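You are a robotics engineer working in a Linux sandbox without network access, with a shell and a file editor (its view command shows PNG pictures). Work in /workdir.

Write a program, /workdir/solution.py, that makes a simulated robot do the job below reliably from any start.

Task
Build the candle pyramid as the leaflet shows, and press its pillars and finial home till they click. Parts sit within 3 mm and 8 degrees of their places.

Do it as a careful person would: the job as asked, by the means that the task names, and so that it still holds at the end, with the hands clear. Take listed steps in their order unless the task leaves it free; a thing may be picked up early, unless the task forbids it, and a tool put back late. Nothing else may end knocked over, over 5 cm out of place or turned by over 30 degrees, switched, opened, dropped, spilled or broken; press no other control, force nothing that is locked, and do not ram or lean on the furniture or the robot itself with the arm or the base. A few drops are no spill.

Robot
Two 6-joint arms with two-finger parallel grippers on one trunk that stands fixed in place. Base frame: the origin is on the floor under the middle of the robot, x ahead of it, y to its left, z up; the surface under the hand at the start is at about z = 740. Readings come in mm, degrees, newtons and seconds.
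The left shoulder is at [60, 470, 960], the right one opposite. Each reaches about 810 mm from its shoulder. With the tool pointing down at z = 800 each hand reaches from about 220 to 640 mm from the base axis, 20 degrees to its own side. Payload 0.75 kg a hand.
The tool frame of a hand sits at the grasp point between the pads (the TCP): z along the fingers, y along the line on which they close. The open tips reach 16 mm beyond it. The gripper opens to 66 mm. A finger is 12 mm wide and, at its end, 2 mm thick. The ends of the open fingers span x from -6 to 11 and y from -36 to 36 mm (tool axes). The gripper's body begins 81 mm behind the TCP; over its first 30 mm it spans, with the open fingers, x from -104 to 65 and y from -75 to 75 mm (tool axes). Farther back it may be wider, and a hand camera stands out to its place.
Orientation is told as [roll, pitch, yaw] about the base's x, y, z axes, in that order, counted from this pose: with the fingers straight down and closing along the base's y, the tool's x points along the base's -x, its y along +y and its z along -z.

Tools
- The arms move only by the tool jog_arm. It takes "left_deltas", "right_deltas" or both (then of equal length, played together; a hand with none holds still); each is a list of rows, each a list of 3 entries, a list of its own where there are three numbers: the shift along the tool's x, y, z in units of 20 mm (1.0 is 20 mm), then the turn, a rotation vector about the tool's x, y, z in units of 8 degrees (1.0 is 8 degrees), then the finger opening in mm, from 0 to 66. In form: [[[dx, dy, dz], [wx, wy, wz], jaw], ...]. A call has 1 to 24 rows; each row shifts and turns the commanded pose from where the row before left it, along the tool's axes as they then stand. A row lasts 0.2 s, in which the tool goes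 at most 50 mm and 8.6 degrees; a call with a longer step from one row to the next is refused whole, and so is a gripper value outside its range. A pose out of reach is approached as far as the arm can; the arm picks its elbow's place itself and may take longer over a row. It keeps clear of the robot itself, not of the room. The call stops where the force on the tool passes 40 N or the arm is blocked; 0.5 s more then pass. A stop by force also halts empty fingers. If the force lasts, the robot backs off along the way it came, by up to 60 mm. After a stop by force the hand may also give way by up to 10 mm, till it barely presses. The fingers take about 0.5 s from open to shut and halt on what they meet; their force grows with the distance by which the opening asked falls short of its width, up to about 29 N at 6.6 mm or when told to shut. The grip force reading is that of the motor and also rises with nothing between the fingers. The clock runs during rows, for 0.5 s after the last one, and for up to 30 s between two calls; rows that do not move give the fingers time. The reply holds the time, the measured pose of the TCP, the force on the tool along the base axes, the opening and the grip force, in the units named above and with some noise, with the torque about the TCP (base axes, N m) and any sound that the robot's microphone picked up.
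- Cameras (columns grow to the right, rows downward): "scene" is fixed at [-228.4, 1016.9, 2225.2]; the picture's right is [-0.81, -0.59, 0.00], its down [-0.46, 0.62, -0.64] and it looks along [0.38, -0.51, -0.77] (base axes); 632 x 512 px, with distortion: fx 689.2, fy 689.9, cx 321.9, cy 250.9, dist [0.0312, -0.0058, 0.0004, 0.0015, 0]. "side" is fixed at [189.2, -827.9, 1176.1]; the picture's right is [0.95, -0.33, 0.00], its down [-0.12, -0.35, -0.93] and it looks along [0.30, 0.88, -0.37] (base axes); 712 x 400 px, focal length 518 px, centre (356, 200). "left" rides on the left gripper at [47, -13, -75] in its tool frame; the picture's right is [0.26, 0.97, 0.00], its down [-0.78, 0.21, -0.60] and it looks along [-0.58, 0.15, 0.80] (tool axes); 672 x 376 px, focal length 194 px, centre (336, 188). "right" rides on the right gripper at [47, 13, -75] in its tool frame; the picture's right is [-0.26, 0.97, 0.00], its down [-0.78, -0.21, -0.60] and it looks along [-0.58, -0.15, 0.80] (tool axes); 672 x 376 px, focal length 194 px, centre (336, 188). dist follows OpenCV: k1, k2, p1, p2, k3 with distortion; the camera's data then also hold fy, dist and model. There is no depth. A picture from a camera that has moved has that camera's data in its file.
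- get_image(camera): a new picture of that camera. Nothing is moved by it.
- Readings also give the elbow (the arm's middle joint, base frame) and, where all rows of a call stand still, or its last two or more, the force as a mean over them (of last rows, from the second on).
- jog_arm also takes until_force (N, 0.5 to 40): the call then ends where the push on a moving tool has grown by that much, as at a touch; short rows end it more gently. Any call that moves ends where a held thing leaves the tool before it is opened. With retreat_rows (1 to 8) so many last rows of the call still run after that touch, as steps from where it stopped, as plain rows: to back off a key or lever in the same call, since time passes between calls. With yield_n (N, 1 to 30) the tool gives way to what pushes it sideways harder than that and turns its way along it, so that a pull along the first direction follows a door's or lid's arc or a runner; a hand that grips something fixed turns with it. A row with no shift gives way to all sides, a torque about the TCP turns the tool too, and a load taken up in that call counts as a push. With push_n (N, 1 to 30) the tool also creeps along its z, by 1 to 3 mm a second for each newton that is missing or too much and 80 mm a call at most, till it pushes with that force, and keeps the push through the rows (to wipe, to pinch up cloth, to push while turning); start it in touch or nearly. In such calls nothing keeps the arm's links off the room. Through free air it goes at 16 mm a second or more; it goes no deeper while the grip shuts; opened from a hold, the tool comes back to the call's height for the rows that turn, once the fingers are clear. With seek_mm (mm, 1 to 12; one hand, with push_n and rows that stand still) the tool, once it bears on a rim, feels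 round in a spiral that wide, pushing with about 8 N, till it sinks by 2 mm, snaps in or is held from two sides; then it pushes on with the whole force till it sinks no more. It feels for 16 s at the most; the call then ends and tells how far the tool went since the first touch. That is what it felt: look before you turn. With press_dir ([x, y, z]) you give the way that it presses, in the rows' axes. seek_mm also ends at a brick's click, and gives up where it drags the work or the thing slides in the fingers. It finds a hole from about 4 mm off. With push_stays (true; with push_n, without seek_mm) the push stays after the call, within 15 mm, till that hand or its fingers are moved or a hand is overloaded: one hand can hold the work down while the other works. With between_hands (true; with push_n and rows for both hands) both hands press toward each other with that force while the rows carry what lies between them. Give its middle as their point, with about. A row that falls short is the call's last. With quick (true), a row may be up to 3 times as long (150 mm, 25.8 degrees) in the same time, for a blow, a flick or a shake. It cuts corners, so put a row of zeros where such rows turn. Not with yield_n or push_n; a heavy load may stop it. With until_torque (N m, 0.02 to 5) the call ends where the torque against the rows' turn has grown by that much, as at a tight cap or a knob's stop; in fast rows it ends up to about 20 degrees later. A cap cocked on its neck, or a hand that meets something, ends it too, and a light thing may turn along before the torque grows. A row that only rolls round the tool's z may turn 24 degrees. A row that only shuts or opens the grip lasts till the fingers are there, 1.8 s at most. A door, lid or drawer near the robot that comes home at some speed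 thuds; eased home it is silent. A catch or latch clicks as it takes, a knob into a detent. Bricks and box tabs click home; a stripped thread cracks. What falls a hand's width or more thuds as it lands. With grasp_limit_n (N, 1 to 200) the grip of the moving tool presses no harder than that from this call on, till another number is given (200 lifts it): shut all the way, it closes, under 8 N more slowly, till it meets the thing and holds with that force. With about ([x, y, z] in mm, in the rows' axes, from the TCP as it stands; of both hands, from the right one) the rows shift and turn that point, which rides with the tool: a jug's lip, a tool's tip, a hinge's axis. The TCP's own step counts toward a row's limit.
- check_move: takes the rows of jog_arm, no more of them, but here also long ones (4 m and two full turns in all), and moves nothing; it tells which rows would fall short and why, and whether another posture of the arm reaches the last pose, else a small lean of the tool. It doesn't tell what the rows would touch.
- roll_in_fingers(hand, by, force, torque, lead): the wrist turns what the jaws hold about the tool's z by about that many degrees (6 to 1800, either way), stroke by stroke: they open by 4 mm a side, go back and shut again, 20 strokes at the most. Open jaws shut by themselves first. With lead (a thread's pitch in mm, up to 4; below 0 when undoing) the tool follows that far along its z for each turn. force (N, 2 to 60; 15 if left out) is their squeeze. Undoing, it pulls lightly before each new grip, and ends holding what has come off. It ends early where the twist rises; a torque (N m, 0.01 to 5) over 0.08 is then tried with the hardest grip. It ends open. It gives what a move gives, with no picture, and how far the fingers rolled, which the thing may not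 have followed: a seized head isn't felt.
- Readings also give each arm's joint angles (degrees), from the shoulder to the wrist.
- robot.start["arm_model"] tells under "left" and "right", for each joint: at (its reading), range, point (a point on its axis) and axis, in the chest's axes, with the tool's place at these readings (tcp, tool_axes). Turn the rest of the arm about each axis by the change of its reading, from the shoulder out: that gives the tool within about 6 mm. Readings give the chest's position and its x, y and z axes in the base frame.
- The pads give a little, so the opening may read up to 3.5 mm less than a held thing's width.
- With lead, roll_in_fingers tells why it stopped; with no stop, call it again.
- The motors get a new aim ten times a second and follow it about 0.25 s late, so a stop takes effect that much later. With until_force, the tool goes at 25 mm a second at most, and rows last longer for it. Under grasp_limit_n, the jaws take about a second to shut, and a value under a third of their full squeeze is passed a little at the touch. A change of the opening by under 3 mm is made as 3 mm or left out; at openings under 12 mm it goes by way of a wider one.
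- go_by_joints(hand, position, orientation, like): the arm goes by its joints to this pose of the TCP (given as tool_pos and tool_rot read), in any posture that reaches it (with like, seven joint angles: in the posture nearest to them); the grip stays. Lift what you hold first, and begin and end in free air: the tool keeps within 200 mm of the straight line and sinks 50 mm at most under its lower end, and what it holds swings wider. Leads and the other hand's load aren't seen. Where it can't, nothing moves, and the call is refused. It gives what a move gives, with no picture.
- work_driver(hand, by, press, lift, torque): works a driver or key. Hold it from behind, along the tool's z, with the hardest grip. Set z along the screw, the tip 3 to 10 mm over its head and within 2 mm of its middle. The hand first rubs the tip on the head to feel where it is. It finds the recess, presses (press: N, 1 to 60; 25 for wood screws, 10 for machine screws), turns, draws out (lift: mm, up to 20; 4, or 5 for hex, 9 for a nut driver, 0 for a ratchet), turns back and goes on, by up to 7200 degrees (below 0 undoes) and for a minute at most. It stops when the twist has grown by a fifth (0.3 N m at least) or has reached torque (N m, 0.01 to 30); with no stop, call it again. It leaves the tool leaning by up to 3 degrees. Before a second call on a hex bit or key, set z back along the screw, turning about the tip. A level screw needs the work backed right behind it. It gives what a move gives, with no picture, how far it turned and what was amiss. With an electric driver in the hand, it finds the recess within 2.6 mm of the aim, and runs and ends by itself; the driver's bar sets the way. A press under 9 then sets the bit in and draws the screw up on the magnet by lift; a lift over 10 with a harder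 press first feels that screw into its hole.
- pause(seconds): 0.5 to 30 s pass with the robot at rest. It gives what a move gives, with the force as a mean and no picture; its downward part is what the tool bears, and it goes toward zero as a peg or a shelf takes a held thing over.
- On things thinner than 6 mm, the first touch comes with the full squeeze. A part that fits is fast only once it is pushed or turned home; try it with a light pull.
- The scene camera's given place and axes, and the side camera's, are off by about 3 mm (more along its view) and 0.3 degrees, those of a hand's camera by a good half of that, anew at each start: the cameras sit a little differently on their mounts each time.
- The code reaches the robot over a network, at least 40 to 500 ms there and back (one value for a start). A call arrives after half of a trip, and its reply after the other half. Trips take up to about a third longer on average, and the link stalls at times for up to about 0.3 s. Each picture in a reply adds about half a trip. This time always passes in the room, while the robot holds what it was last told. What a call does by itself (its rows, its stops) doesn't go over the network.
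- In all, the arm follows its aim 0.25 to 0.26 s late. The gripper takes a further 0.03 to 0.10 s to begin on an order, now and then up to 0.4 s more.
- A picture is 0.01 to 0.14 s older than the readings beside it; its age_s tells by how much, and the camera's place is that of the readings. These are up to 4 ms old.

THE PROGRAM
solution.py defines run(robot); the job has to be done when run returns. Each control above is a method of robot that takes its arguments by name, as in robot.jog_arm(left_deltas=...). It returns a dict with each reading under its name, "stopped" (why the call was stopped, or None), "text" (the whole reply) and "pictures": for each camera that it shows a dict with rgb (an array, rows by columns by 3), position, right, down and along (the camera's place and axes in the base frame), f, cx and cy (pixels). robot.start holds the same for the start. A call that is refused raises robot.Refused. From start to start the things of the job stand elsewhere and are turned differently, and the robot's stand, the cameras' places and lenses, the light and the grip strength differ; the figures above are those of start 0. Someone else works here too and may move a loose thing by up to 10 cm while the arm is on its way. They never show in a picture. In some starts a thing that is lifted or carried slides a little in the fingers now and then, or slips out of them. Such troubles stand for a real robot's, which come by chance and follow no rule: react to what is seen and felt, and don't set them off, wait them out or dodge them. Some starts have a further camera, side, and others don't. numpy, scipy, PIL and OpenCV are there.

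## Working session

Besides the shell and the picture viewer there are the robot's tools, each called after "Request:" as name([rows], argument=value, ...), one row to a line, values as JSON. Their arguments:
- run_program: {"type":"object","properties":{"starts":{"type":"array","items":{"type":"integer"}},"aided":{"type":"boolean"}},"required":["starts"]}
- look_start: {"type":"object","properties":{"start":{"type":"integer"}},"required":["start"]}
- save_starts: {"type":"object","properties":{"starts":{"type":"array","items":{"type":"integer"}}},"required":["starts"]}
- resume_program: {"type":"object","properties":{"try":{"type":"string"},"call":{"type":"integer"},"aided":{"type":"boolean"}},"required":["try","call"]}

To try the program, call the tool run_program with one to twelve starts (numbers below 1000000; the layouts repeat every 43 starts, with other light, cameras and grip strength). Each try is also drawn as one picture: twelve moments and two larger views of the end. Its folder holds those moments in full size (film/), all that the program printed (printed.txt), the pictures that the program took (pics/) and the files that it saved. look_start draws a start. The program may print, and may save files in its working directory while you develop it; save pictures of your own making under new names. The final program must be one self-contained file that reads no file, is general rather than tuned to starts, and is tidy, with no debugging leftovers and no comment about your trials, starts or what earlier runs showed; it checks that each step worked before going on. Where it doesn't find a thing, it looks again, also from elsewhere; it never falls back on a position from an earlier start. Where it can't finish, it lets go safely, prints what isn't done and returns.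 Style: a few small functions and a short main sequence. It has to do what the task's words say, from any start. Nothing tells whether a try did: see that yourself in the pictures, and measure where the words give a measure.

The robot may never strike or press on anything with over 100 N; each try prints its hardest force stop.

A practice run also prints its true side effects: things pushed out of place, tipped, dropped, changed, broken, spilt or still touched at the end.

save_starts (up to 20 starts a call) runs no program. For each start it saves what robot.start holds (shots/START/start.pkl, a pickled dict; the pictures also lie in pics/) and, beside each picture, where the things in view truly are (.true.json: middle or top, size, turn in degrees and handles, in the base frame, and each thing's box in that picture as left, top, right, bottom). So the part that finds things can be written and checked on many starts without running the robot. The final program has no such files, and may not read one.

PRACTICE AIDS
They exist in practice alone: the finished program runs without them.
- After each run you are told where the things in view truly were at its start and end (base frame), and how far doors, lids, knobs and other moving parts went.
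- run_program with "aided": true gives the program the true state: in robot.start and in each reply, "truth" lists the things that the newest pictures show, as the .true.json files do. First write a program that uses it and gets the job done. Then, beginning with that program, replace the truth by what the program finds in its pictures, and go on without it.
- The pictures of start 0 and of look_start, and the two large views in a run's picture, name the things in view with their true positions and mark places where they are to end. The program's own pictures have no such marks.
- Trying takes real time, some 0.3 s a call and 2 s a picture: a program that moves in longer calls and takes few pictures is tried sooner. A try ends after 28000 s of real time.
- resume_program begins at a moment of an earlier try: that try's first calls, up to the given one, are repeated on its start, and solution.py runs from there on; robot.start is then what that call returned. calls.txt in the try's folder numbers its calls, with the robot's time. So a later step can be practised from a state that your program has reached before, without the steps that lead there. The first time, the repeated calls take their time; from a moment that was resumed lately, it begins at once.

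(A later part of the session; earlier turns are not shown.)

```bash
cd /workdir; cat src/p9_skills.py
```

```text
# ---------------------------------------------------------------- picking and placing

IN_HAND = (0.8, 0.3, 0.8, 1.2, 2.5, 1.2)
PLAY = {"base": (1.2, 1.2, 0, 0, 0, 0.8), "turntable": (0.2, 0.2, 0.1, 0.5, 0.5, 7), "pillar": (0, 0, 0, 0.3, 0.3, 0),
        "yoke": (0.6, 0.6, 0.1, 0.3, 0.3, 0.3), "hub": (0.3, 0.3, 0.1, 1, 1, 7)}
STANDING = ("turntable", "hub", "yoke", "candle")
SETBACKS = 3
PECKS = [(0, 0), (0, 0), (0, 0), (0, 0), (-1, 0), (0, 1), (0, -1), (1, 0), (-1.8, 0), (0, 0)]
PRESS_FORCES = (8, 14, 20, 25, 30, 34)


def close_in(shop, plan, part):
    """Bring the open fingers round a part under the camera's eye."""
    arm, grip = plan.arm, plan.grip
    arm.work = part
    arm.failures.append(part.T @ grip.T)
    shop.travel(arm, exits(part.T @ grip.T)[0], grip.opening, part)
    for distance in (16, 0):
        view = shop.look(arm)
        log("  near", part.kind, view.scores.get(part), step_between(arm.tool.T, part.T @ grip.T))  #dev
        if distance and shop.turn_round(view, part):
            raise Trouble("it lies the other way round")
        if not shop.track(view, part) and (distance or pooled(view.scores, [part])[1] < FAINT):
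            raise Trouble("it isn't where it was", part)
        arm.grip = grip
        arm.slide(part.T @ grip.T @ shift(0, 0, -distance), 120 if distance else 50)
    for allowed in (1.6, 2.2, 6):
        log("  close", step_between(np.eye(4), inverse(arm.tool.T) @ part.T @ grip.T))  #dev
        if np.linalg.norm(apply(inverse(arm.tool.T), (part.T @ grip.T)[:3, 3]) * (0.8, 1.2, 0.7)) < allowed:
            return
        arm.slide(part.T @ grip.T, 50)
    raise Trouble("the fingers are held up")


def back_off(arm):
    """Open the fingers and draw them back."""
    arm.set_opening(arm.grip.opening)
    arm.held = arm.grip = None
    arm.slide(exits(arm.tool.T)[0])


def grasp(shop, plan, part):
    """Shut the fingers on a part."""
    arm, grip = plan.arm, plan.grip
    if not arm:
        raise Trouble("no grip would do", part)
    close_in(shop, plan, part)
    arm.setbacks = 0
    arm.set_opening(0)
    log("  width", arm.width, arm.grip.width)  #dev
    if arm.empty or abs(arm.width + 1 - grip.width) > 3.5 * grip.play:
        raise Trouble("the grip missed")


def take_hold(shop, arm, part):
    """Take a grasped part to ride with the hand, centred between the fingers."""
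    grip, pads = arm.grip, arm.tool.T @ arm.grip.pads
    aside = (inverse(pads) @ part.T @ grip.T @ grip.pads)[1, 3]
    T = shift(*-aside * pads[:3, 1]) @ part.T @ grip.T @ inverse(grip.held)
    shop.settle(part, arm.tool, T, np.multiply(IN_HAND, grip.play), pads)
    arm.held, part.seat, part.clicked = part, None, False


def came_along(shop, view, stand, point):
    """Whether a view shows a stand to have been lifted at this point, by a part that sticks in it."""
    if pooled(view.scores, [stand])[1] > WELL_BORNE_OUT:
        return False
    hinge = shift(*point) @ turn("z", bearing(stand.middle - point))
    guesses = [Body(stand.kind, shift(0, 0, rise) @ hinge @ turn("y", slope) @ inverse(hinge) @ stand.T)
               for rise, slope in ((0, 0), (30, 0), (30, 6))]
    others = [body for body in shop.bodies if stand not in body.lineage()]
    scores = [fit_alone(guess, shop.placed([view]), others, (8, 5, 3, 1.6, 0.9)) for guess in guesses]
    rise = apply(guesses[np.argmax(scores)].T @ inverse(stand.T), point)[2] - point[2]
    log("  along?", np.round(scores, 2), round(rise, 1))  #dev
    return max(scores) > BORNE_OUT and rise > 10


def pick(shop, plan, part):
    """Grip a part and lift it."""
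    arm, stand, rest = plan.arm, part.parent, part.local
    lift = max(LIFT, ENTRY[part.kind] + 10) if shop.one("base") in part.lineage() else LIFT
    grasp(shop, plan, part)
    take_hold(shop, arm, part)
    start = arm.tool.T
    arm.slide(shift(0, 0, lift) @ start, 90, free=False)
    view = watch(shop, arm)
    if stand and (came_along(shop, view, stand, (stand.T @ rest)[:3, 3])
                  or not shop.track(view, stand) and pooled(view.scores, shop.family(stand))[1] < 0.12):
        arm.slide(start, 40, free=False)
        shop.settle(part, stand, stand.T @ rest, np.multiply(NUDGE, 0.3))
        arm.held = None
        raise Trouble("its stand came along", part)
    arm.failures.clear()


def give_up_hold(arm, reason):
    """Stop the step; the held part has to be laid down and gripped anew."""
    arm.setbacks = SETBACKS
    raise Trouble(reason)


def watch(shop, arm, target=None):
    """Look at the held part and at what it is going onto; follow it if it has slid in the fingers."""
    part, pads = arm.held, arm.tool.T @ arm.grip.pads
    shop.belief.loosen(part, np.multiply(IN_HAND, 0.2), pads)
    before = part.local  #dev
    view = shop.look(arm)
    if arm.empty:
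        raise Trouble("it slipped out of the fingers")
    if not (shop.track(view, part) or find_in_hand(shop, view, arm) or not target or watch_across(shop, arm)):
        give_up_hold(arm, "it has shifted in the fingers")
    if target and target.kind == "hub" and view.scores.get(target, (0,))[0] < 2 * SEEN:
        give_up_hold(arm, "it hides the hub")
    log("  held", view.scores.get(part), step_between(before @ shift(*part.shape.middle), part.local @ shift(*part.shape.middle)), arm.width, view.scores.get(target))  #dev
    if target and not shop.track(view, target):
        raise Trouble(f"the {target.kind} isn't where it was", target)
    return view


def watch_across(shop, arm):
    """Let the other hand's camera tell how far the held part is from this hand's camera; returns whether it saw it."""
    part, pads = arm.held, arm.tool.T @ arm.grip.pads
    shop.belief.loosen(part, IN_HAND, pads)
    before = inverse(shop.one("base").T) @ part.T  #dev
    with contextlib.suppress(Trouble):
        view = shop.look_across(arm, part.T[:3, 3] + 5 * UP)
        if view:
            seen = shop.track(view, part) or find_in_hand(shop, view, arm)
            d = step_between(shop.one("base").T @ before, part.T); sight = unit((part.T[:3, 3] - arm.camera.T[:3, 3]) * [1, 1, 0]); M = np.array([sight, np.cross(UP, sight), UP])  #dev
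            log("  ACROSS", part.kind, view.scores.get(part), M @ d[:3], M @ d[3:])  #dev
            return seen
    return False


def find_in_hand(shop, view, arm):
    """Find a held part again that has slid or swung far in the fingers."""
    part, pads = arm.held, arm.tool.T @ arm.grip.pads
    swings = [turn("y", angle) for angle in (0, 20, -20, 45, -45)] + [turn("x", angle) for angle in (20, -20)]
    for drop, swing in itertools.product((0, 8, 16), swings):
        T = shift(0, 0, -drop) @ pads @ swing @ inverse(pads) @ part.T
        if shop.try_moved(view, part, inverse(part.T) @ T, SLIP, pads):
            return True
    return False


def hand_over(shop, giver, seats):
    """Let the other hand take a roughly held vane, by its root if it can then put it in; returns that hand."""
    part, taker = giver.held, shop.other(giver)
    obstacles, hold = shop.obstacles(part), giver.grip.but(held=inverse(part.local))
    plan = plan_onward(taker, part, seats, obstacles, hold)
    if plan.cost > AWKWARD:
        plan = plan_relay(taker, hold)
    log("  onward", taker.side, round(plan.cost, 2), plan.arm and (plan.grip.width, (plan.grip.T @ plan.grip.pads)[:3, 3], plan.grip.T[:3, 2], hands_apart(hold, plan.grip)))  #dev
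    meeting = plan_meeting(giver, taker, plan.grip, obstacles) if plan.cost < AWKWARD + 2 else None
    if meeting is None:
        give_up_hold(giver, "the hands can't meet")
    shop.travel(giver, meeting @ hold.held)
    watch(shop, giver)
    shop.belief.loosen(giver.tool, (3, 3, 3, 1, 1, 1))
    grasp(shop, plan, part)
    take_hold(shop, taker, part)
    shop.belief.loosen(part, np.multiply(IN_HAND, 1.5), taker.tool.T @ plan.grip.pads)
    taker.failures.clear()
    giver.held = None
    back_off(giver)
    view = shop.look(giver)
    shop.track(view, part)
    log("  given", view.scores.get(part))  #dev
    watch(shop, taker)
    return taker


def plan_carry(shop, arm, places, height):
    """The cost of bringing the held part down from this height to the place that suits the hold best, and its pose there."""
    part = arm.held
    visits = Visits(arm, arm.grip.but(T=inverse(part.local)), part, equal_poses(part, places), height)
    return visits.best(shop.obstacles(part))


def carry(shop, arm, places, target):
    """Bring the held part over one of some places; returns its index and the part's turn there, or None."""
    part = arm.held
    height = ENTRY[part.kind] + HOVER if target else LIFT
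    end = plan_carry(shop, arm, places, height)[1]
    if end is None:
        return None
    k = min(range(len(places)), key=lambda k: np.linalg.norm(places[k][:3, 3] - end[:3, 3]))
    log("  carry", k, arm.joints_for(end @ inverse(part.local)).round())  #dev
    shop.travel(arm, shift(0, 0, height) @ end @ inverse(part.local))
    watch(shop, arm, target)
    return k, inverse(places[k]) @ end


def feel(shop, arm, target, mouth):
    """Use a blocked part's touch on the rim of its mouth to tell how far away its foot is; returns whether it is there."""
    part, belief = arm.held, shop.belief
    unsettle(shop)
    belief.loosen(part, (1.5, 0.3, 1.5, 0.5, 1.5, 0.5), arm.tool.T @ arm.grip.pads)
    belief.loosen(arm.tool, (0.5, 0.5, 0.5, 0.2, 0.2, 0.2))
    before = (inverse(mouth()) @ part.T)[:3, 3]  #dev
    watch(shop, arm, target)
    foot, gap = part.T[:3, 3], (part.T - mouth())[2, 3]
    seen = (inverse(mouth()) @ part.T)[:3, 3]  #dev
    if -2.5 < gap < 4.5:
        belief.measure((belief.sensitivity(part, foot) - belief.sensitivity(target, foot))[2], -gap, 0.5)
    log("  FELT", part.kind, before, seen, (inverse(mouth()) @ part.T)[:3, 3], inverse(mouth())[:3, :3] @ unit(foot - arm.camera.T[:3, 3]))  #dev
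    belief.loosen(arm.tool, (0.5, 0.5, 0.5, 0.2, 0.2, 0.2))
    return -2.5 < gap < 4.5


def thread(shop, arm, target, place, height, last):
    """Get the held part into the mouth of a hole that lies this high over its place, in light pecks.

    A peck goes down in stages, each with the lag that shows a block. Through the last mouth it goes to the bottom.
    """
    part, on_rim = arm.held, True
    stages = [(4, 2.6), (8.5, 3.5)] if height > 12 else [(4, 2.6)]
    stages += [(height + 2.5, 8 if part.kind in PRESS_GRIPS else 6)] * last

    def mouth():
        return place() @ shift(0, 0, height)

    def move(aim, speed=80, free=False):
        """Move the part's foot to this offset from the mouth; returns by how much it misses that."""
        goal = shift(*aim) @ mouth()
        if np.linalg.norm((goal - part.T)[:2, 3]) > 12:
            raise Trouble("its place has moved")
        arm.slide(goal @ inverse(part.local), speed, free)
        log("  at", aim, step_between(goal, part.T), arm.force)  #dev
        return part.T[:3, 3] - goal[:3, 3]
    for peck, (ahead, across) in enumerate(PECKS):
        sight = unit((part.T[:3, 3] - arm.camera.T[:3, 3]) * [1, 1, 0])
        aim = ahead * sight + across * np.cross(UP, sight)
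        for tries, rise in enumerate((8, 4, 3.6, 3.2, 3.2, 3.2)):
            miss = move(aim + UP * rise, free=rise + height > ENTRY[part.kind])
            if miss[2] > 8 and arm.force[2] > 6:
                raise Trouble("something is in the way", target)
            if tries < 2:
                unseen = watch(shop, arm, target).scores.get(target, (0,))[0] < SEEN and target.kind != "spindle"
                if unseen or not tries and (peck > 1 or not on_rim):
                    watch_across(shop, arm)
                miss = (part.T - mouth())[:3, 3] - aim
            if tries and np.linalg.norm(miss[:2]) < 0.45 + 0.1 * tries:
                break
        if all(move(aim - UP * depth, 40)[2] < lag for depth, lag in stages):
            return
        log("  BLOCKED", part.kind, (ahead, across), round((part.T - mouth())[2, 3], 1))  #dev
        on_rim = feel(shop, arm, target, mouth)
    raise Trouble("it doesn't go in")


def let_go(shop, arm, part):
    """Leave a part where it is taken to be; returns whether it is then seen there."""
    arm.held = None
    back_off(arm)
    view = shop.look(arm)
    seen = shop.track(view, part)
    log("  left", view.scores.get(part), seen)  #dev
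    return seen


def unsettle(shop):
    """Allow for the pyramid having been moved a little by a touch."""
    for body in shop.family(shop.one("base")):
        shop.belief.loosen(body, PLAY.get(body.kind, np.zeros(6)))


def holder(shop, part):
    return next((arm for arm in shop.arms if arm.held is part), None)


def set_down(shop, part, *choices):
    """Take a held part to a place on the table from the first list that will do, or else put it down as it is held."""
    arm = holder(shop, part)
    for places in (*choices, places_as_held(shop, part)):
        if chosen := places and carry(shop, arm, places, None):
            break
    else:
        raise Trouble("there is no place to put it down")
    place = places[chosen[0]] @ chosen[1]
    arm.slide(shift(0, 0, 6) @ place @ inverse(part.local), 80)
    arm.slide(shift(0, 0, -3) @ place @ inverse(part.local), 40, free=False)
    if arm.force[2] > 10:
        arm.slide(shift(0, 0, 0.5) @ arm.tool.T, 40, free=False)
    shop.settle(part, None, part.T, (1, 1, 1, 3, 3, 3), shift(*part.middle))
    if not let_go(shop, arm, part):
        raise Trouble("it didn't stay where it was put", part)


def free_spots(shop, part):
    """A few spots for a part that are well clear of the other things."""
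    xy = np.mgrid[300:620:20, -480:481:20].reshape(2, -1).T
    others = np.vstack([apply(body.T, body.shape.skin(8)[0]) for body in shop.bodies if body is not part])
    room = cKDTree(others[others[:, 2] > BOARD_Z + 1, :2]).query(xy)[0] - part.shape.radius
    ways = 0.9 * part.shape.radius * (np.array(list(np.ndindex(3, 3))) - 1)
    floors = [floor_heights(shop.bodies, xy + way) for way in ways]
    room[(np.ptp(floors, axis=0) > 0) | (floors[4] > BOARD_Z) | ~shop.on_table(xy, part.shape.radius + 15)] = -1
    worth = np.minimum(room, 50) + np.minimum(np.linalg.norm(xy - shop.one("base").T[:2, 3], axis=1), 260) / 3
    worth -= np.linalg.norm(xy - part.middle[:2], axis=1) / 15 + np.abs(xy[:, 0] - 420) / 10
    if arm := holder(shop, part):
        worth -= np.maximum(np.linalg.norm(xy - arm.stand.T[:2, 3], axis=1) - 460, 0) / 2
    spots = []
    for _ in range(3):
        k = np.where(room > 4, worth, -np.inf).argmax()
        spots += [shift(*xy[k], floors[4][k])] if room[k] > 4 else []
        room[np.linalg.norm(xy - xy[k], axis=1) < 90] = -1
    return spots


def resting_places(shop, part):
    """Poses in which a part could be put down and would stay."""
    places = [spot @ T for spot in free_spots(shop, part) for T in resting_poses(part.kind, 45)]
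    if part.kind == "vane":
        return [T for T in places if T[2, 1] < -0.95]
    return [T for T in places if (T[2, 2] > 0.99) == (part.kind in STANDING) or part.kind == "finial"]
< truncated lines 316-460 >
...rt, seats, shop.obstacles(part))) for part in parts]
    return min(plans, key=lambda option: option[1].cost)


def spin_rotor(shop, angle):
    """Turn the rotor by one of its vanes, with a free hand; returns whether there was a way."""
    hub = shop.one("hub")
    vanes = [vane for vane in shop.all("vane") if vane.seat is not None]
    arms, spin = [arm for arm in shop.arms if not arm.held], hub.T @ turn("z", angle) @ inverse(hub.T)
    obstacles = shop.obstacles(*vanes, *(arm.held for arm in shop.arms))
    plans = [(vane, plan_transfer(arms, vane, [spin @ vane.T], obstacles, ROOT_GRIPS)) for vane in vanes]
    vane, plan = min(plans, key=lambda option: option[1].cost, default=(None, Plan()))
    log("  rotor", angle, plan.cost)  #dev
    if arm := plan.arm:
        close_in(shop, plan, vane)
        arm.set_opening(plan.grip.width + 4)
        arc = [hub.T @ turn("z", share * angle) @ vane.local @ plan.grip.T for share in np.linspace(0, 1, 9)[1:]]
        arm.follow([arm.joints_for(T) for T in arc], 40, free=False)
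        hub.local = hub.local @ turn("z", angle)
        unsettle(shop)
        back_off(arm)
        shop.track(shop.look(arm), hub)
    return arm is not None


def turn_rotor(shop, cost):
    """Turn the rotor toward where the next step, whose cost this tells, is clearly easier; returns whether it was turned."""
    costs, enough = {}, min(cost() - 2, AWKWARD + 2)
    for angle in (30, -30, 60, -60, 90, -90, 120, -120, 150, -150, 180):
        if abs(angle) / 60 < min(costs.values(), default=np.inf) - 2:
            with turned_by(shop.one("hub"), angle):
                if (then := cost()) < enough:
                    costs[angle] = then + abs(angle) / 60
    log("  turns", round(enough, 1), {k: round(v, 1) for k, v in costs.items()})  #dev
    steps = dict.fromkeys(float(np.clip(angle, -60, 60)) for angle in sorted(costs, key=costs.get))
    return any(spin_rotor(shop, step) for step in steps)


def plan_passing(shop, vanes, grips):
    """The vane that is best picked up by one of these grips for the other hand to take, and the plan for that."""
    def sequel(grip):
        return 0.0 if grip in passing_grips() else min(1 + plan_relay(None, grip).cost / 2, 5)
    plans = [(vane, plan_transfer(shop.arms, vane, [vane.T], shop.obstacles(vane), grips, sequel)) for vane in vanes]
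    vane, plan = min(plans, key=lambda option: option[1].cost, default=(None, Plan()))
    log("PASS", len(grips), round(plan.cost, 2), plan.arm and (plan.arm.side, plan.grip.width, (plan.grip.T @ plan.grip.pads)[:3, 3], (vane.T @ plan.grip.T)[:3, 2], plan.grip.play))  #dev
    return vane, plan


def take_vane(shop, vanes):
    """Pick up one of these vanes, or else turn the rotor for that; returns whether there was a way.

    Vanes that are easily passed on go first, while there is a choice of slots for the other hand.
    """
    def onward(arm):
        return plan_onward(arm, vanes[0], seat_poses(shop, "vane"), shop.obstacles(*vanes)).cost
    passed, passing = plan_passing(shop, [vane for vane in vanes if not vane.parent], passing_grips())
    if passing.cost < HANDY and onward(shop.other(passing.arm)) < HANDY:
        vane, plan = passed, passing
    else:
        vane, plan = best_plan(shop, vanes)
        log("PLAN vane", plan.arm and plan.arm.side, round(plan.cost, 2), *([(plan.grip.T @ plan.grip.pads)[:3, 3], plan.grip.T[:3, 2], plan.arm.joints_for(vane.T @ plan.grip.T).round()] if plan.arm else []))  #dev
    if plan.cost > AWKWARD:
        if turn_rotor(shop, lambda: best_plan(shop, vanes)[1].cost):
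            return True
        vane, plan = plan_passing(shop, vanes, [grip.but(rough=True) for grip in ANY_GRIPS["vane"]])
        takers = [plan.arm] if plan.arm else []
        if passing.cost < plan.cost:
            vane, plan, takers = passed, passing, [shop.other(passing.arm), passing.arm]
        for taker in takers:
            if onward(taker) < AWKWARD - 1.5:
                break
            if turn_rotor(shop, functools.partial(onward, taker)):
                return True
    if plan.arm:
        pick(shop, plan, vane)
    return plan.arm is not None


def take_next(shop, parts):
    """Pick up one of these like parts, or else make one handier to take; returns whether there was a way."""
    kind = parts[0].kind
    if kind == "vane":
        return take_vane(shop, parts)
    if kind == "finial" and parts[0].T[2, 2] < 0.9:
        stand_up(shop, parts[0])
        return True
    part, plan = best_plan(shop, parts)
    log("PLAN", kind, plan.arm and plan.arm.side, round(plan.cost, 2), *([(plan.grip.T @ plan.grip.pads)[:3, 3], plan.grip.T[:3, 2], plan.arm.joints_for(part.T @ plan.grip.T).round()] if plan.arm else []))  #dev
    if plan.cost > AWKWARD and any(lay_handier(shop, other, seat_poses(shop, kind)) for other in parts):
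        return True
    if plan.arm:
        pick(shop, plan, part)
    return plan.arm is not None


def ready_vane(shop, arm):
    """Pass a held vane between the hands and turn the rotor till it can be put in; returns the hand that then holds it."""
    def cost():
        return plan_carry(shop, arm, seat_poses(shop, "vane"), ENTRY["vane"] + HOVER)[0]
    for _ in range(3):
        if arm.grip.rough and arm.setbacks < SETBACKS:
            arm = hand_over(shop, arm, seat_poses(shop, "vane"))
    for _ in range(3):
        if arm.grip.rough or arm.setbacks >= SETBACKS or cost() < AWKWARD or not turn_rotor(shop, cost):
            break
    return arm


def put_in(shop, arm):
    """Put the held part into a free seat, or else lay it down."""
    part, entry = arm.held, ENTRY[arm.held.kind]
    target, free = shop.one(SEATS[part.kind][0]), free_seats(shop, part.kind)
    if part.kind == "vane":
        arm = ready_vane(shop, arm)
    chosen = not arm.grip.rough and arm.setbacks < SETBACKS and carry(shop, arm, seat_poses(shop, part.kind), target)
    if not chosen:
        return lay_aside(shop, part)
    k, spin = free[chosen[0]], chosen[1]

    def place():
        return seat_pose(shop, part.kind, k) @ spin
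    if part.kind == "spindle":
        thread(shop, arm, shop.one("yoke"), place, entry, last=False)
    thread(shop, arm, target, place, 19.5 if part.kind == "spindle" else entry, last=True)
    proud = 1.5 * (part.kind in PRESS_GRIPS and not part.clicked)
    lean = 0.4 if part.kind in ("spindle", "yoke") else 1.5
    shop.settle(part, carrier(shop, part.kind), place() @ shift(0, 0, proud),
                (0.4, 0.4, 1 + proud / 2, lean, lean, lean), place() @ shift(0, 0, entry))
    unsettle(shop)
    if not let_go(shop, arm, part):
        raise Trouble("it didn't stay in its place", part)
    if not sits(shop, part, k):
        raise Trouble("it doesn't sit right")
    part.seat = k


def fit_part(shop, parts):
    """Put one of these like parts into its place, unless it is there already."""
    if not any(arm.held for arm in shop.arms):
        for part, k in itertools.product(parts, free_seats(shop, parts[0].kind)):
            if sits(shop, part, k):
                shop.settle(part, carrier(shop, part.kind), part.T, np.multiply(ROUGHLY, 0.4)).seat = k
                return
        if not (take_next(shop, parts) or clear_way(shop, parts[0])):
            raise Trouble("no grip would do", parts[0])
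    for arm in [arm for arm in shop.arms if arm.held]:
        if arm.held in parts:
            put_in(shop, arm)
        else:
            lay_aside(shop, arm.held)


def press_home(shop, part):
    """Press a pillar or the finial down till it clicks."""
    plan = plan_transfer(shop.arms, part, [part.T], shop.obstacles(part), PRESS_GRIPS[part.kind])
    log("PRESS", part.kind, plan.arm and plan.arm.side, round(plan.cost, 2), *([plan.grip.T[:3, 2], plan.arm.joints_for(part.T @ plan.grip.T).round()] if plan.arm else []))  #dev
    if not plan.arm:
        raise Trouble("no grip would do")
    arm = plan.arm
    close_in(shop, plan, part)
    shop.belief.loosen(part, (0.4, 0.4, 2, 1, 1, 0))
    unsettle(shop)
    arm.set_opening(0 if part.kind == "pillar" else 5)
    log("  width", arm.width)  #dev
    if not arm.empty:
        arm.push_down(PRESS_FORCES, 9)
    back_off(arm)
    shop.track(shop.look(arm), part)
    sits(shop, part, part.seat)  #dev
    if not part.clicked:
        raise Trouble("it didn't click")


def base_spot(shop):
    """A place for the base that both arms reach well, and to which it can be slid clear of the other things."""
    xy = np.mgrid[330:600:6, -120:140:6].reshape(2, -1).T
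    xy = xy[shop.on_table(xy, 102)]
    ways = np.linspace(xy, shop.one("base").T[:2, 3], 8, endpoint=False)
    cost = sum((np.maximum(np.linalg.norm(xy - SHOULDERS[side][:2], axis=1) - easy, 0) / 50) ** 2
               for side, easy in (("left", 520), ("right", 560)))
    for body in shop.bodies:
        if body.kind != "base" and not holder(shop, body):
            gaps = cKDTree(apply(body.T, body.shape.skin(8)[0])[:, :2]).query(ways)[0] - 98
            cost += 10 * np.maximum(10 - gaps.min(0), 0) + (body.kind not in SUPPORTS) * np.maximum(60 - gaps[0], 0) / 20
    return xy[cost.argmin()]


def place_base(shop, base):
    """Slide the base, which is too heavy to lift at arm's length, to where both arms can build on it."""
    spot = base_spot(shop)
    if np.linalg.norm(base.T[:2, 3] - spot) > 20 or abs(bearing(base.T[:3, 0]) % 180 - 135) > 25:
        places = [shift(*spot, TABLE_Z) @ turn("z", yaw) for yaw in (-45, -37, -53)]
        plan = plan_transfer(shop.arms, base, places, shop.obstacles(base))
        grasp(shop, plan, base)
        arm, hold = plan.arm, inverse(base.T) @ plan.arm.tool.T
        end = min(equal_poses(base, places), key=lambda T: strain(arm.joints_for(T @ hold)))
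        log("  slide", arm.side, step_between(base.T, end), arm.joints_for(end @ hold).round())  #dev
        try:
            arm.slide(shift(0, 0, 4) @ end @ hold, 80, free=False)
        finally:
            shop.settle(base, None, laid_flat(arm.tool.T @ inverse(hold)), np.multiply(FLAT, (0.3, 0.3, 1, 1, 1, 2)))
        log("  slid", step_between(end @ hold, arm.tool.T), arm.force)  #dev
        if not let_go(shop, arm, base):
            raise Trouble("it didn't stay where it was put", base)
    base.seat = 0


def next_step(shop):
    """The first step of the leaflet that isn't done: its name, a function and what that works on."""
    base = shop.one("base")
    if len(shop.family(base)) == 1:
        if base.seat is None:
            return "the base", place_base, base
        for part in shop.all("vane") + shop.all("finial") if not holder(shop, shop.one("turntable")) else ():
            if holder(shop, part) or hemmed_in(shop, part):
                return "making room for the pyramid", lay_aside, part
    for kind in SEATS:
        if kind in DEV.get("skip", ()):  #dev
            continue  #dev
        loose = [part for part in shop.all(kind) if part.seat is None]
        for part in shop.all(kind):
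            if kind in PRESS_GRIPS and part.seat is not None and not part.clicked:
                return f"the click of {kind} {len(shop.all(kind)) - len(loose)}", press_home, part
        if loose:
            return f"{kind} {len(shop.all(kind)) - len(loose) + 1}", fit_part, loose
    return None


def recover(shop, suspect):
    """Get the hands clear after some trouble, and look for what may have got lost."""
    suspects = [suspect] if suspect and not holder(shop, suspect) else []
    for arm in sorted(shop.arms, key=lambda arm: arm.held is not None):
        with contextlib.suppress(Trouble):
            if arm.held and arm.empty:
                suspects.append(arm.held)
                shop.lose(arm.held)
                arm.held = None
            if arm.held:
                arm.setbacks += 1
                threaded = arm.held.kind == "spindle" and np.linalg.norm((arm.held.T - shop.one("base").T)[:2, 3]) < 20
                arm.slide(shift(0, 0, max(25, threaded * (YOKE_TOP + 12 - arm.held.T[2, 3]))) @ arm.tool.T, 80, free=False)
            elif arm.grip:
                back_off(arm)
    for body in suspects:
        shop.look_again(body)


def build(shop):
    """Work through the leaflet; returns the name of the step that couldn't be done, if any."""
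    tries = collections.Counter()
    while step := next_step(shop):
        name, action, subject = step
        tries[name] += 0.5
        dev_step(shop, name)  #dev
        if tries[name] > TRIES or not shop.find_missing():
            return name
        try:
            action(shop, subject)
        except Trouble as trouble:
            log("TROUBLE", name, trouble)  #dev
            tries[name] += 0.5
            recover(shop, trouble.suspect)
    return None


def inspect(shop):
    """Look at the pyramid from all round; returns the parts that aren't seen in their places."""
    parts = [body for body in shop.things if body.kind in SEATS and body.seat is not None]
    shares = collections.defaultdict(list)
    for view in shop.look_at(shop.one("base").T[:3, 3] + UP * 110, 210, shop.arms):
        for kind in ("turntable", "hub"):
            shop.track(view, shop.one(kind))
        for part, (count, share) in matches(view, shop.around(view.arm), parts).items():
            shares[part] += [share] if count >= SEEN else []
    log("INSPECT", [(part.kind, np.round(shares[part], 2)) for part in parts])  #dev
    return [part for part in parts if max(shares[part], default=1) < BORNE_OUT or not sits(shop, part, part.seat)]


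def mend(shop):
    """Put back small parts that have come out of place; returns what is still amiss, if anything."""
    amiss = inspect(shop)
    if amiss and all(part.kind in ("fir", "toadstool", "snowman", "candle", "vane") for part in amiss):
        for part in amiss:
            part.seat = None
            shop.look_again(part)
        if undone := build(shop):
            return undone
        amiss = inspect(shop)
    return ", ".join(f"the seat of a {part.kind}" for part in amiss)


def clear_hands(shop):
    """Lay down what is still held, and take the hands away."""
    for arm in shop.arms:
        with contextlib.suppress(Trouble):
            if arm.held:
                lay_aside(shop, arm.held)
        with contextlib.suppress(Trouble):
            if arm.grip:
                back_off(arm)
        with contextlib.suppress(Trouble):
            shop.go(arm, own_side(arm, *PARKED))


def find_things(shop):
    """Survey the table, if need be again from elsewhere; returns whether that worked."""
    for offset in ((0, 0, 0, 0, 0), (-20, 30, 30, 10, 5)):
        with contextlib.suppress(Trouble):
            shop.survey(offset)
            return shop.find_missing()
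    return False


def run(robot):
    shop = Workshop(robot)
    undone = build(shop) or mend(shop) if find_things(shop) else "finding all the parts"
    clear_hands(shop)
    print(f"Not done: {undone}, and what comes after." if undone else "The pyramid is built.")
```

```bash
cd /workdir; sed -n 314,462p src/p9_skills.py
```

```text
        return [T for T in places if T[2, 1] < -0.95]
    return [T for T in places if (T[2, 2] > 0.99) == (part.kind in STANDING) or part.kind == "finial"]


def places_as_held(shop, part):
    """Poses in which a held part or the fingertips would just touch the table, with the hand pointing down."""
    places = []
    for heading, tilt, roll in itertools.product(range(0, 360, 45), (0, 25), (-35, 0, 35)):
        tool = tool_pose(0, 0, 0, heading, tilt) @ turn("x", roll)
        T = tool @ part.local
        low = min(apply(T, part.shape.vertices)[:, 2].min(), apply(tool, hand_shape(40).vertices)[:, 2].min() - 4)
        places.append(shift(*-apply(T, part.shape.middle)[:2], -low) @ T)
    return [spot @ T for spot in free_spots(shop, part) for T in places]


def obstacles_with(shop, part, *more):
    """All known things but a part, and these further ones."""
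    return Obstacles([body for body in shop.bodies if body is not part] + list(more))


def plan_aside(shop, part, places, *more):
    """The best plan for laying a part in one of some places, by any grip, if these further things stood in the way."""
    return plan_transfer(shop.arms, part, places, obstacles_with(shop, part, *more), ANY_GRIPS[part.kind])


def handy_places(shop, part, places, seats=None):
    """Those places from which a part is easily taken to one of some seats, or else picked up beside the pyramid."""
    obstacles = shop.obstacles(part) if seats else obstacles_with(shop, part, Body("pyramid", shop.one("base").T))
    grips = [grip for grip in passing_grips() if grip.cost < 0.5] if part.kind == "vane" else None
    costs = [plan_transfer(shop.arms, Body(part.kind, T), seats or [T], obstacles, grips).cost for T in places]
    return [T for T, cost in zip(places, costs) if cost < min(min(costs) + 1.5, AWKWARD)]


def lay_handier(shop, part, seats):
    """Lay a part down so that it can better be taken to one of some seats; returns whether there was such a way."""
    places = resting_places(shop, part)
    handy = handy_places(shop, part, places, seats)
    for options, limit in ((handy, AWKWARD + 2), (places, 2 * AWKWARD), ([part.T], np.inf)) if handy else ():
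        plan = plan_aside(shop, part, options)
        log("  handier", part.kind, len(options), "of", len(places), round(plan.cost, 2), plan.arm and plan.grip.width)  #dev
        if plan.cost < limit:
            pick(shop, plan, part)
            set_down(shop, part, handy, places)
            return True
    return False


def stand_up(shop, part):
    """Stand a lying part on its foot, or else lay it handier for that."""
    places = [T for T in resting_places(shop, part) if T[2, 2] > 0.99]
    plan = plan_aside(shop, part, places)
    log("  stand up", round(plan.cost, 2), plan.arm and (plan.arm.side, (plan.grip.T @ plan.grip.pads)[:3, 3], plan.grip.T[:3, 2]))  #dev
    if plan.cost < AWKWARD or not lay_handier(shop, part, places):
        pick(shop, plan, part)
        set_down(shop, part, places)


def hemmed_in(shop, part):
    """Whether a loose part can be taken now, but hardly once the pyramid stands beside it."""
    base = shop.one("base")
    if part.parent or np.linalg.norm(part.middle - base.middle) > 240:
        return False
    places = resting_places(shop, part)
    now, later = (plan_aside(shop, part, places, *more).cost for more in ([], [Body("pyramid", base.T)]))
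    return later > max(now + 2, AWKWARD)


def lay_aside(shop, part):
    """Lay a part somewhere that is well clear of the other things."""
    places = resting_places(shop, part)
    handy = handy_places(shop, part, places)
    if not holder(shop, part):
        plan = plan_aside(shop, part, handy) if handy else Plan()
        pick(shop, plan if plan.cost < AWKWARD else plan_aside(shop, part, places), part)
    set_down(shop, part, handy, places)


def clear_way(shop, part):
    """Lay aside a thing that keeps the hands from a part; returns whether there was such a thing."""
    loose = [body for body in shop.bodies if body.kind in SEATS and body.seat is None and body is not part]
    for other in sorted(loose, key=lambda body: np.linalg.norm(body.middle - part.middle))[:4]:
        if (plan_transfer(shop.arms, part, [part.T], shop.obstacles(part, other), ANY_GRIPS[part.kind]).arm
                and plan_aside(shop, other, resting_places(shop, other)).arm):
            log("  clear", other.kind)  #dev
            lay_aside(shop, other)
            return True
    return False


# ---------------------------------------------------------------- the pyramid

HANDY, AWKWARD, TRIES = 4.5, 7.0, 8
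SEAT = 15.8
YOKE_TOP = TABLE_Z + SEAT + 124
SEATS = {
    "turntable": ("base", [shift(0, 0, SEAT)]),
    "fir": ("turntable", [shift(0, 0, PLATE) @ FIGURE_SOCKETS[0]]),
    "toadstool": ("turntable", [shift(0, 0, PLATE) @ FIGURE_SOCKETS[1]]),
    "snowman": ("turntable", [shift(0, 0, PLATE) @ FIGURE_SOCKETS[2]]),
    "candle": ("base", [shift(*at, SEAT) for at in CUPS]),
    "pillar": ("base", [shift(*at, SEAT) for at in PILLAR_SOCKETS]),
    "yoke": ("base", [shift(0, 0, SEAT + 114)]),
    "spindle": ("turntable", [shift(0, 0, PLATE)]),
    "hub": ("spindle", [shift(0, 0, 121.7)]),
    "vane": ("hub", [shift(0, 0, 19) @ slot for slot in SLOTS]),
    "finial": ("hub", [shift(0, 0, 19)]),
}


def seat_pose(shop, kind, k):
    """Where a part of this kind belongs, as the things that hold it now stand."""
    parent, seats = SEATS[kind]
    T = shop.one(parent).T @ seats[k]
    if kind == "yoke":
        a, b = (apply(pillar.T, UP * 114) for pillar in sorted(shop.all("pillar"), key=lambda pillar: pillar.seat))
        return shift(*(a + b) / 2) @ turn("z", bearing(a - b))
    if kind == "spindle":
        axis = apply(shop.one("yoke").T, UP * 5) - T[:3, 3]
        return pose(T[:3, 3], Rotation.align_vectors([axis], [T[:3, 2]])[0].as_matrix() @ T[:3, :3])
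    return T


def carrier(shop, kind):
    """The thing with which a seated part of this kind moves."""
    return shop.one("yoke" if kind == "spindle" else SEATS[kind][0])


def free_seats(shop, kind):
    return [k for k in range(len(SEATS[kind][1])) if all(part.seat != k for part in shop.all(kind))]


def sits(shop, part, k):
    """Whether a part is where it belongs."""
    x, y, z = apply(inverse(seat_pose(shop, part.kind, k)), part.T[:3, 3])
    tilt = angle_between(seat_pose(shop, part.kind, k)[:3, 2], part.T[:3, 2])
    math.hypot(x, y) < 12 and log("SITS", part.kind, np.array([x, y, z, tilt]))  #dev
    return math.hypot(x, y) < 4.5 and -6 < z < (5 if part.kind in PRESS_GRIPS else 2.5) and tilt < 6.5


def seat_poses(shop, kind):
    return [seat_pose(shop, kind, k) for k in free_seats(shop, kind)]


def best_plan(shop, parts):
    """The part that is best taken to a free seat next, and the plan for it."""
    seats = seat_poses(shop, parts[0].kind)
    plans = [(part, plan_transfer(shop.arms, part, seats, shop.obstacles(part))) for part in parts]
    return min(plans, key=lambda option: option[1].cost)
```

```bash
cd /workdir; cat src/p7_plan.py
```

```text
# ---------------------------------------------------------------- planning grasps and paths

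PLATFORM_EDGE, PLATFORM_TOP = 180.0, 840.0
FULL_TURN = range(0, 360, 15)
CLEAR_ENOUGH, BRUSH, HANDS_APART = 12.0, 1.5, 6.0
YOKE_LEVEL = 870.0


@functools.cache
def hand_shape(opening):
    return Shape(SOLIDS["palm"] + copies(SOLIDS["finger"], [shift(0, opening / 2)])
                 + copies(SOLIDS["other finger"], [shift(0, -opening / 2)]))


def coarse_skin(shape):
    return shape.skin(2.5 + 2.5 * (shape.radius // 100))[0]


class Obstacles:
    """The table, the robot's platform and the surfaces of some bodies. What things lie on may be brushed."""

    def __init__(self, bodies):
        skins = [apply(body.T, coarse_skin(body.shape)) - UP * BRUSH * (body.kind in SUPPORTS) for body in bodies]
        self.points = np.vstack([np.zeros((0, 3)), *skins]).T.astype(np.float32, order="C")
        self.supports = [Body(body.kind, body.T) for body in bodies if body.kind in SUPPORTS]

    def distance(self, shape, T):
        """How far a shape at this pose is from the bodies, up to a limit."""
        local = (T[:3, :3].T.astype(np.float32) @ self.points).T - (T[:3, 3] @ T[:3, :3]).astype(np.float32)
        return shape.gaps(local, 22).min(initial=22)

    def clearance(self, shape, T):
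        """How far a shape at this pose is from everything, up to a limit."""
        corners = apply(T, shape.vertices)
        floor = (corners[:, 2] - floor_heights(self.supports, corners[:, :2])).min() + BRUSH
        platform = np.maximum(corners[:, 0] - PLATFORM_EDGE, corners[:, 2] - PLATFORM_TOP).min()
        return min(self.distance(shape, T), floor, platform - 10)


def strain(q):
    """The cost of postures: it grows toward the ends of the joints' ranges and is infinite beyond them."""
    room = np.minimum(q - JOINT_LOW, JOINT_HIGH - q)
    upper, fore = np.radians(q[..., 1]), np.radians(q[..., 1] + q[..., 2])
    reach = UPPER_ARM[0] * np.cos(upper) + UPPER_ARM[2] * np.sin(upper) + FOREARM * np.sin(fore)
    cost = (np.maximum(1 - room / [10, 13, 30, 40, 22, 40], 0) ** 2).sum(-1) * 2 + np.maximum(220 - reach, 0) / 20
    cost += (np.maximum(36 - q[..., 2], 0) / 8) ** 2 + (q[..., 3] / 150) ** 2 + (q[..., 5] / 200) ** 2
    return np.where((room > 0).all(-1) & (reach > 150), cost, np.inf)


def reluctance(arm, tools):
    """The cost of tool poses that are like those at which the arm has lately failed to grip."""
    return sum(2.5 * (np.linalg.norm((tools - T)[..., :3, :] / (0.6, 0.6, 0.6, 50), axis=(-2, -1)) < 1) for T in arm.failures)


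def tightness(clearance):
    """The cost of passing things this closely."""
    return np.inf if clearance < 0.8 else 6 / clearance - 0.5 if clearance < CLEAR_ENOUGH else 0.0


def cheapest(costs, extra, tries):
    """A low cost and its index. The slow extra cost is worked out for the likeliest options only."""
    best = (np.inf, None)
    for tried, k in enumerate(np.argsort(costs)):
        if not costs[k] < best[0] - 0.2 or (tried >= tries and best[1] is not None):
            break
        best = min(best, (costs[k] + extra(k), k), key=lambda option: option[0])
    return best


class Grip:
    """A way to take a part, with the tool's pose in the part's frame as it closes in (T) and once it holds.

    The two differ where the fingers come in rolled against a flat part and turn it as they shut.
    A rough grip is only good for laying a part elsewhere.
    """

    def __init__(self, place, lean, width, cost=0.0, depth=7.0, roll=0, rough=False, spare=14):
        self.pads = shift(3.5, 0, depth)
        self.T, self.held = (place @ turn("x", angle) @ turn("y", 180 - lean) @ inverse(self.pads) for angle in (roll, 0))
        self.width, self.cost, self.rough = width, cost, rough
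        self.play, self.square = 3 if rough else 1 + abs(roll) / 14, not roll
        self.opening = min(round(width + spare), 66)

    def but(self, **changes):
        grip = copy.copy(self)
        vars(grip).update(changes)
        return grip


def round_grips(*holds):
    """Grips from all leans at (height, width, cost) on a round part; the camera should see its foot."""
    return [Grip(shift(0, 0, z), lean, width, cost + abs(lean - 28) / 40, depth)
            for z, width, cost in holds for depth in (7, 12) for lean in range(-64, 69, 4)]


def side_grips(*holds):
    """Rough grips at (height, width) on a round part that lies on its side."""
    return [Grip(shift(0, 0, z), sign * lean, width, abs(lean - 90) / 40, 13, rough=True)
            for z, width in holds for sign in (1, -1) for lean in range(42, 139, 12)]


ROOT_GRIPS = [Grip(shift(x, 0, 12.5), lean, 5, abs(lean - 14) / 25 + x / 20, 9.5, spare=10) for x in (6, 10) for lean in range(-6, 39, 4)]
EDGE_GRIPS = [Grip(shift(x, y, z) @ turn("x", roll + side) @ turn("z", flip), lean, width,
                   abs(lean) / 60 + abs(roll) / 20 + abs(y) / 2 + width / 40, 14, rough=True)
              for x, z, width in ((15, 9.4, 19), (0, 1.9, 34)) for side, sign in ((90, -1), (-90, 1)) for y in (0, 1.5 * sign)
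              for flip in (0, 180) for lean in range(-54, 55, 9) for roll in (-26, -13, 0, 13, 26)]
TAB_GRIPS = [Grip(shift(0, y * side, -9) @ turn("x", -90 * side) @ turn("z", flip), lean, 10, 1 + abs(lean) / 60 + y / 2, 14,
                  rough=True, spare=10)
             for side in (1, -1) for y in (0, 1.5) for flip in (90, -90) for lean in range(-81, 82, 9)]
BLADE_GRIPS = [Grip(BLADE_PITCH @ shift(x, 6 * side) @ turn("x", -90 * side) @ turn("z", flip), lean, 1.6,
                    abs(lean - 10) / 60 + abs(roll) / 25, 10, roll, rough=True, spare=16)
               for x in (50, 66) for side in (1, -1) for flip in (0, 180) for lean in range(-48, 49, 12)
               for roll in (-22, -11, 0, 11, 22)]
END_GRIPS = [Grip(shift(9.5, 0.8, 13.8) @ turn("z", 90 * sign), sign * lean, 29, 3 + abs(lean - 39) / 20, 15.6, spare=10).but(play=1.5)
             for sign in (1, -1) for lean in range(27, 52, 6)]
GRIPS = {
    "base": [Grip(shift(0, 0, 26) @ turn("z", yaw), lean, 21.4, abs(lean - 20) / 40, 11)
             for yaw in range(0, 180, 12) for lean in range(10, 46, 5)],
    "turntable": round_grips((35, 15.2, 0)),
    "fir": round_grips((34, 18.2, 0), (21, 22, 0.5)),
    "toadstool": round_grips((34, 24, 0.3), (22, 16, 0)),
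    "snowman": round_grips((20, 22, 0.2), (36, 16.5, 0.2)),
    "candle": round_grips((52, 13.8, 0), (40, 13.8, 0.3)),
    "pillar": round_grips((103, 15.2, 0)),
    "spindle": round_grips((130, 7.4, 0.3), (114, 14.4, 0)),
    "yoke": [Grip(shift(x, 0, 5.5), lean, 16, abs(lean - 20) / 40, 10) for x in (-22, 22) for lean in range(-44, 45, 4)],
    "hub": round_grips((11, 54.2, 0)),
    "vane": ROOT_GRIPS + END_GRIPS,
    "finial": round_grips((31, 15.6, 0), (17, 10.6, 0.3)),
}
ROUGH_GRIPS = {
    "fir": side_grips((14, 11), (34, 18.2)), "toadstool": side_grips((18, 16), (34, 24)),
    "snowman": side_grips((20, 22), (36, 16.5)), "candle": side_grips((20, 13.8), (45, 13.8)),
    "pillar": side_grips((45, 15), (75, 12)), "spindle": side_grips((80, 5.2), (114, 14.4)),
    "vane": EDGE_GRIPS + TAB_GRIPS + BLADE_GRIPS,
    "finial": side_grips((4, 14.6), (17, 10.6), (31, 15.6)),
}
ANY_GRIPS = {kind: grips + ROUGH_GRIPS.get(kind, []) for kind, grips in GRIPS.items()}
PRESS_GRIPS = {
    "pillar": [Grip(shift(0, 0, 117.5 + abs(lean) / 12), lean, 7.8, abs(lean - 15) / 20, 15.5) for lean in range(-40, 41, 5)],
    "finial": [Grip(shift(0, 0, 41), lean, 7, abs(lean) / 10, 15.5) for lean in range(-20, 21, 5)],
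}
TURNS = {"vane": [0], "yoke": [0, 180], "base": [0, 180]}
SYMMETRY = {kind: np.array([turn("z", yaw) for yaw in TURNS.get(kind, FULL_TURN)]) for kind in GRIPS}
ENTRY = {"base": 0, "turntable": 13, "fir": 9, "toadstool": 9, "snowman": 9, "candle": 14, "pillar": 13, "yoke": 11.5,
         "spindle": 102, "hub": 16, "vane": 15, "finial": 9}
BACK_OFF, LIFT, HOVER = 35.0, 34.0, 20.0


def exits(T, lift=LIFT):
    """Where the tool stands before it closes in on a pose, and after it has lifted a part from there."""
    return T @ shift(0, 0, -BACK_OFF), shift(0, 0, lift) @ T


class Visits:
    """The cost for an arm of holding a part by a grip, for several poses of the part."""

    def __init__(self, arm, grip, part, poses, lift):
        self.grip, self.part, self.poses = grip, part, poses
        tools = poses @ grip.T
        self.strains = strain(arm.joints_for(np.array([tools, *exits(tools, lift)]))).max(0) + reluctance(arm, tools)

    def tightness(self, k, obstacles):
        """The cost of reaching the part in between other things, and of lifting it out."""
        T = self.poses[k] @ self.grip.T
        before, above = exits(T)
        opened, shut = hand_shape(self.grip.opening), hand_shape(round(self.grip.width))
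        least = opened.gaps(apply(inverse(self.grip.T), coarse_skin(self.part.shape))).min() + 4
        for shape, stop in ((opened, T), (opened, T @ shift(0, 0, -BACK_OFF / 2)), (opened, before), (shut, above)):
            if least > 0.8:
                least = min(least, obstacles.clearance(shape, stop))
        return tightness(least)

    def best(self, obstacles):
        """The lowest cost, and the part's pose for it."""
        cost, k = cheapest(self.strains, lambda k: self.tightness(k, obstacles), 6)
        return cost, None if k is None else self.poses[k]


def equal_poses(part, poses):
    """All poses in which a part would look the same as in these."""
    if part.kind not in TURNS:
        poses = [T @ turn("z", bearing(T[2])) for T in poses]
    return np.concatenate([T @ SYMMETRY[part.kind] for T in poses])


Plan = collections.namedtuple("Plan", "cost arm grip", defaults=(np.inf, None, None))


def plan_transfer(arms, part, seats, obstacles, grips=None, sequel=lambda grip: 0.0):
    """The best arm and grip for taking a part to one of some seats. A part in a stand must be gripped squarely."""
    starts, ends, lift = equal_poses(part, [part.T]), equal_poses(part, seats), ENTRY[part.kind] + HOVER
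    options = [(arm, grip, Visits(arm, grip, part, starts, LIFT), Visits(arm, grip.but(T=grip.held), part, ends, lift))
               for arm, grip in itertools.product(arms, grips or GRIPS[part.kind]) if grip.square or not part.parent]
    least = [grip.cost + picks.strains.min() + places.strains.min() for _, grip, picks, places in options]
    taken = {}

    def extra(k):
        _, grip, picks, places = options[k]
        cost, taken[k] = picks.best(obstacles)
        return grip.cost + cost + places.best(obstacles)[0] + sequel(grip) - least[k] if np.isfinite(cost) else cost
    cost, k = cheapest(least, extra, 24)
    if k is None:
        return Plan()
    arm, grip = options[k][:2]
    spin = inverse(part.T) @ taken[k]
    return Plan(cost, arm, grip.but(T=spin @ grip.T, held=spin @ grip.held))


def hands_apart(hold, grip):
    """How close a hand that takes a part by a grip comes to one that has this hold on it."""
    points = apply(inverse(grip.T) @ hold.held, coarse_skin(hand_shape(hold.opening)))
    return min(hand_shape(grip.opening).gaps(points + UP * way, 25).min() for way in (0, BACK_OFF / 2, BACK_OFF))


@functools.cache
def passing_grips():
    """The rough grips on a vane that leave its root free for the other hand."""
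    return [grip for grip in TAB_GRIPS + BLADE_GRIPS if all(hands_apart(grip, other) > HANDS_APART for other in ROOT_GRIPS[::5])]


def crowding(hold, grip):
    """The cost of taking a part by a grip from the other hand's hold."""
    return tightness(hands_apart(hold, grip) - HANDS_APART / 2) if hold else 0.0


def plan_onward(arm, part, seats, obstacles, hold=None):
    """The best grip for an arm to bring a vane to one of some seats, if it gets the vane from the other hand."""
    visits = [Visits(arm, grip, part, np.array(seats), ENTRY["vane"] + HOVER) for grip in ROOT_GRIPS]
    cost, k = cheapest([v.grip.cost + v.strains.min() for v in visits],
                       lambda k: visits[k].best(obstacles)[0] - visits[k].strains.min() + crowding(hold, ROOT_GRIPS[k]), 8)
    return Plan() if k is None else Plan(cost, arm, ROOT_GRIPS[k])


def plan_relay(arm, hold):
    """The best grip for an arm to take a vane from the other hand's hold, only to pass it back."""
    grips = [grip for grip in passing_grips() if grip.square]
    costs = [grip.cost + 4 * max(grip.T[0, 2], 0) + max(angle_between(grip.T[:3, 2], hold.held[:3, 2]) - 110, 0) / 15 for grip in grips]
    cost, k = cheapest(costs, lambda k: 2 * crowding(hold, grips[k]), 30)
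    return Plan() if k is None else Plan(cost, arm, grips[k])


def plan_meeting(giver, taker, grip, obstacles):
    """The pose of the giver's part at which the taker can best take it by this grip, or None."""
    part, turns = giver.held, [turn("z", roll) for roll in range(0, 360, 30)]
    spots = [shift(x, y, z) for x in (300, 380, 460) for y in range(-220, 221, 55) for z in (960, 1020)]
    leans = [tool_pose(0, 0, 0, heading, tilt) @ T for heading in FULL_TURN for tilt in (15, 35, 55, 70) for T in turns]
    poses = (np.array(spots)[:, None] @ np.array(leans)).reshape(-1, 4, 4) @ inverse(grip.T)
    hands = [(giver, poses @ inverse(part.local)), (taker, poses @ grip.T)]
    above = cKDTree(obstacles.points[:2, obstacles.points[2] > YOKE_LEVEL].T)
    costs = np.array([2.0 * len(above.query_ball_point(T[:2, 3], 90)[:1]) for T in spots]).repeat(len(leans))
    for arm, tools in hands:
        costs += np.maximum(strain(arm.joints_for(tools)), strain(arm.joints_for(exits(tools)[0])))
        costs += 8 * np.maximum(tools[:, 2, 2] + 0.4, 0) + np.abs(tools[:, 2, 3] - 940) / 100 + reluctance(arm, tools)

    def hindrance(k):
        shapes = [(part.shape, poses[k])] + [(hand_shape(20), tools[k]) for _, tools in hands]
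        return 0.0 if all(obstacles.clearance(*placed) > 20 for placed in shapes) else np.inf
    cost, k = cheapest(costs, hindrance, 1)
    log("  meeting", round(cost, 2), *([poses[k][:3, 3].round()] + [(arm.joints_for(tools[k]).round(), tools[k][:3, 2]) for arm, tools in hands] if k is not None else []))  #dev
    return None if k is None else poses[k]


def raised(arm, q, height):
    """Joints for the tool's pose at q raised by this much, drawn toward the shoulder where it has to be."""
    T = shift(0, 0, height) @ arm.pose_at(q)
    inward = unit((arm.stand.T[:3, 3] - T[:3, 3]) * [1, 1, 0])
    options = [arm.joints_for(shift(*inward * way) @ T) for way in (0, 20, 40, 70, 100, -30)]
    return next((joints for joints in options if np.isfinite(strain(joints))), None)


def hand_clearance(arm, T, obstacles):
    """How far a hand and its load would be from things, with the tool at this pose."""
    gap = obstacles.clearance(hand_shape(round(arm.width if arm.held else arm.opening)), T)
    return min(gap, obstacles.clearance(arm.held.shape, T @ arm.held.local)) if arm.held else gap


class Way:
    """The way of a hand and its load to a goal. It should keep 20 mm clear of things, less near its ends."""

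    def __init__(self, arm, goal, obstacles):
        self.arm, self.goal, self.obstacles = arm, goal, obstacles
        self.ends = [(T[:3, 3], hand_clearance(arm, T, obstacles) - 2) for T in map(arm.pose_at, (arm.q, goal))]

    def slack(self, points):
        """By how much a joint path is clearer of things than it should be."""
        poses, slack = [self.arm.pose_at(q) for q in paced(points, 70, 4)], np.inf
        for k in sorted(range(len(poses)), key=lambda k: k % 4):
            needed = min(20, *(gap + 0.2 * np.linalg.norm(poses[k][:3, 3] - end) for end, gap in self.ends))
            slack = min(slack, hand_clearance(self.arm, poses[k], self.obstacles) - needed)
            if slack < -6:
                break
        return slack

    def over_the_top(self):
        """Paths that rise, cross and come down again, the lowest first."""
        heights = (0, 30, 70, 120, 180, 250)
        starts, goals = ([raised(self.arm, q, height) if height else q for height in heights] for q in (self.arm.q, self.goal))
        for i, j in sorted(itertools.product(range(len(heights)), repeat=2), key=sum):
            if starts[i] is not None and goals[j] is not None:
                yield [starts[i]][:i] + [goals[j]][:j] + [self.goal]

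    def detour(self, slack):
        """A path that is found by branching out at random from both ends, or None."""
        random, trees = np.random.default_rng(0), ([[self.arm.q]], [[self.goal]])
        for k in range(500):
            branch = trees[k % 2][random.integers(len(trees[k % 2]))]
            q = branch[-1] + random.normal(0, (10, 10, 14, 8, 12, 10)) * random.uniform(0.2, 1.2)
            near = min(np.linalg.norm(self.arm.pose_at(q)[:3, 3] - end) for end, _ in self.ends) < 200
            if near and np.isfinite(strain(q)) and self.slack([branch[-1], q]) >= slack:
                trees[k % 2].append(branch + [q])
                for other in sorted(trees[1 - k % 2], key=lambda other: np.linalg.norm(other[-1] - q) + 30 * len(other))[:2]:
                    if self.slack([q, other[-1]]) >= slack:
                        return self.shortened(other + [q] + branch[::-1] if k % 2 else branch + [q] + other[::-1], slack)
        return None

    def shortened(self, points, slack):
        """The waypoints after the first that can't be left out."""
        k = next((k for k in range(len(points) - 1, 1, -1) if self.slack([points[0], points[k]]) >= slack), 1)
        return [points[k]] + (self.shortened(points[k:], slack) if k < len(points) - 1 else [])

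    def path(self):
        """Joint waypoints to the goal, or None."""
        best = (-5.0, None)
        for path in self.over_the_top():
            best = max(best, (self.slack([self.arm.q, *path]), path), key=lambda option: option[0])
            if best[0] >= 0:
                return path
        return self.detour(0) or best[1] or self.detour(-5)
```

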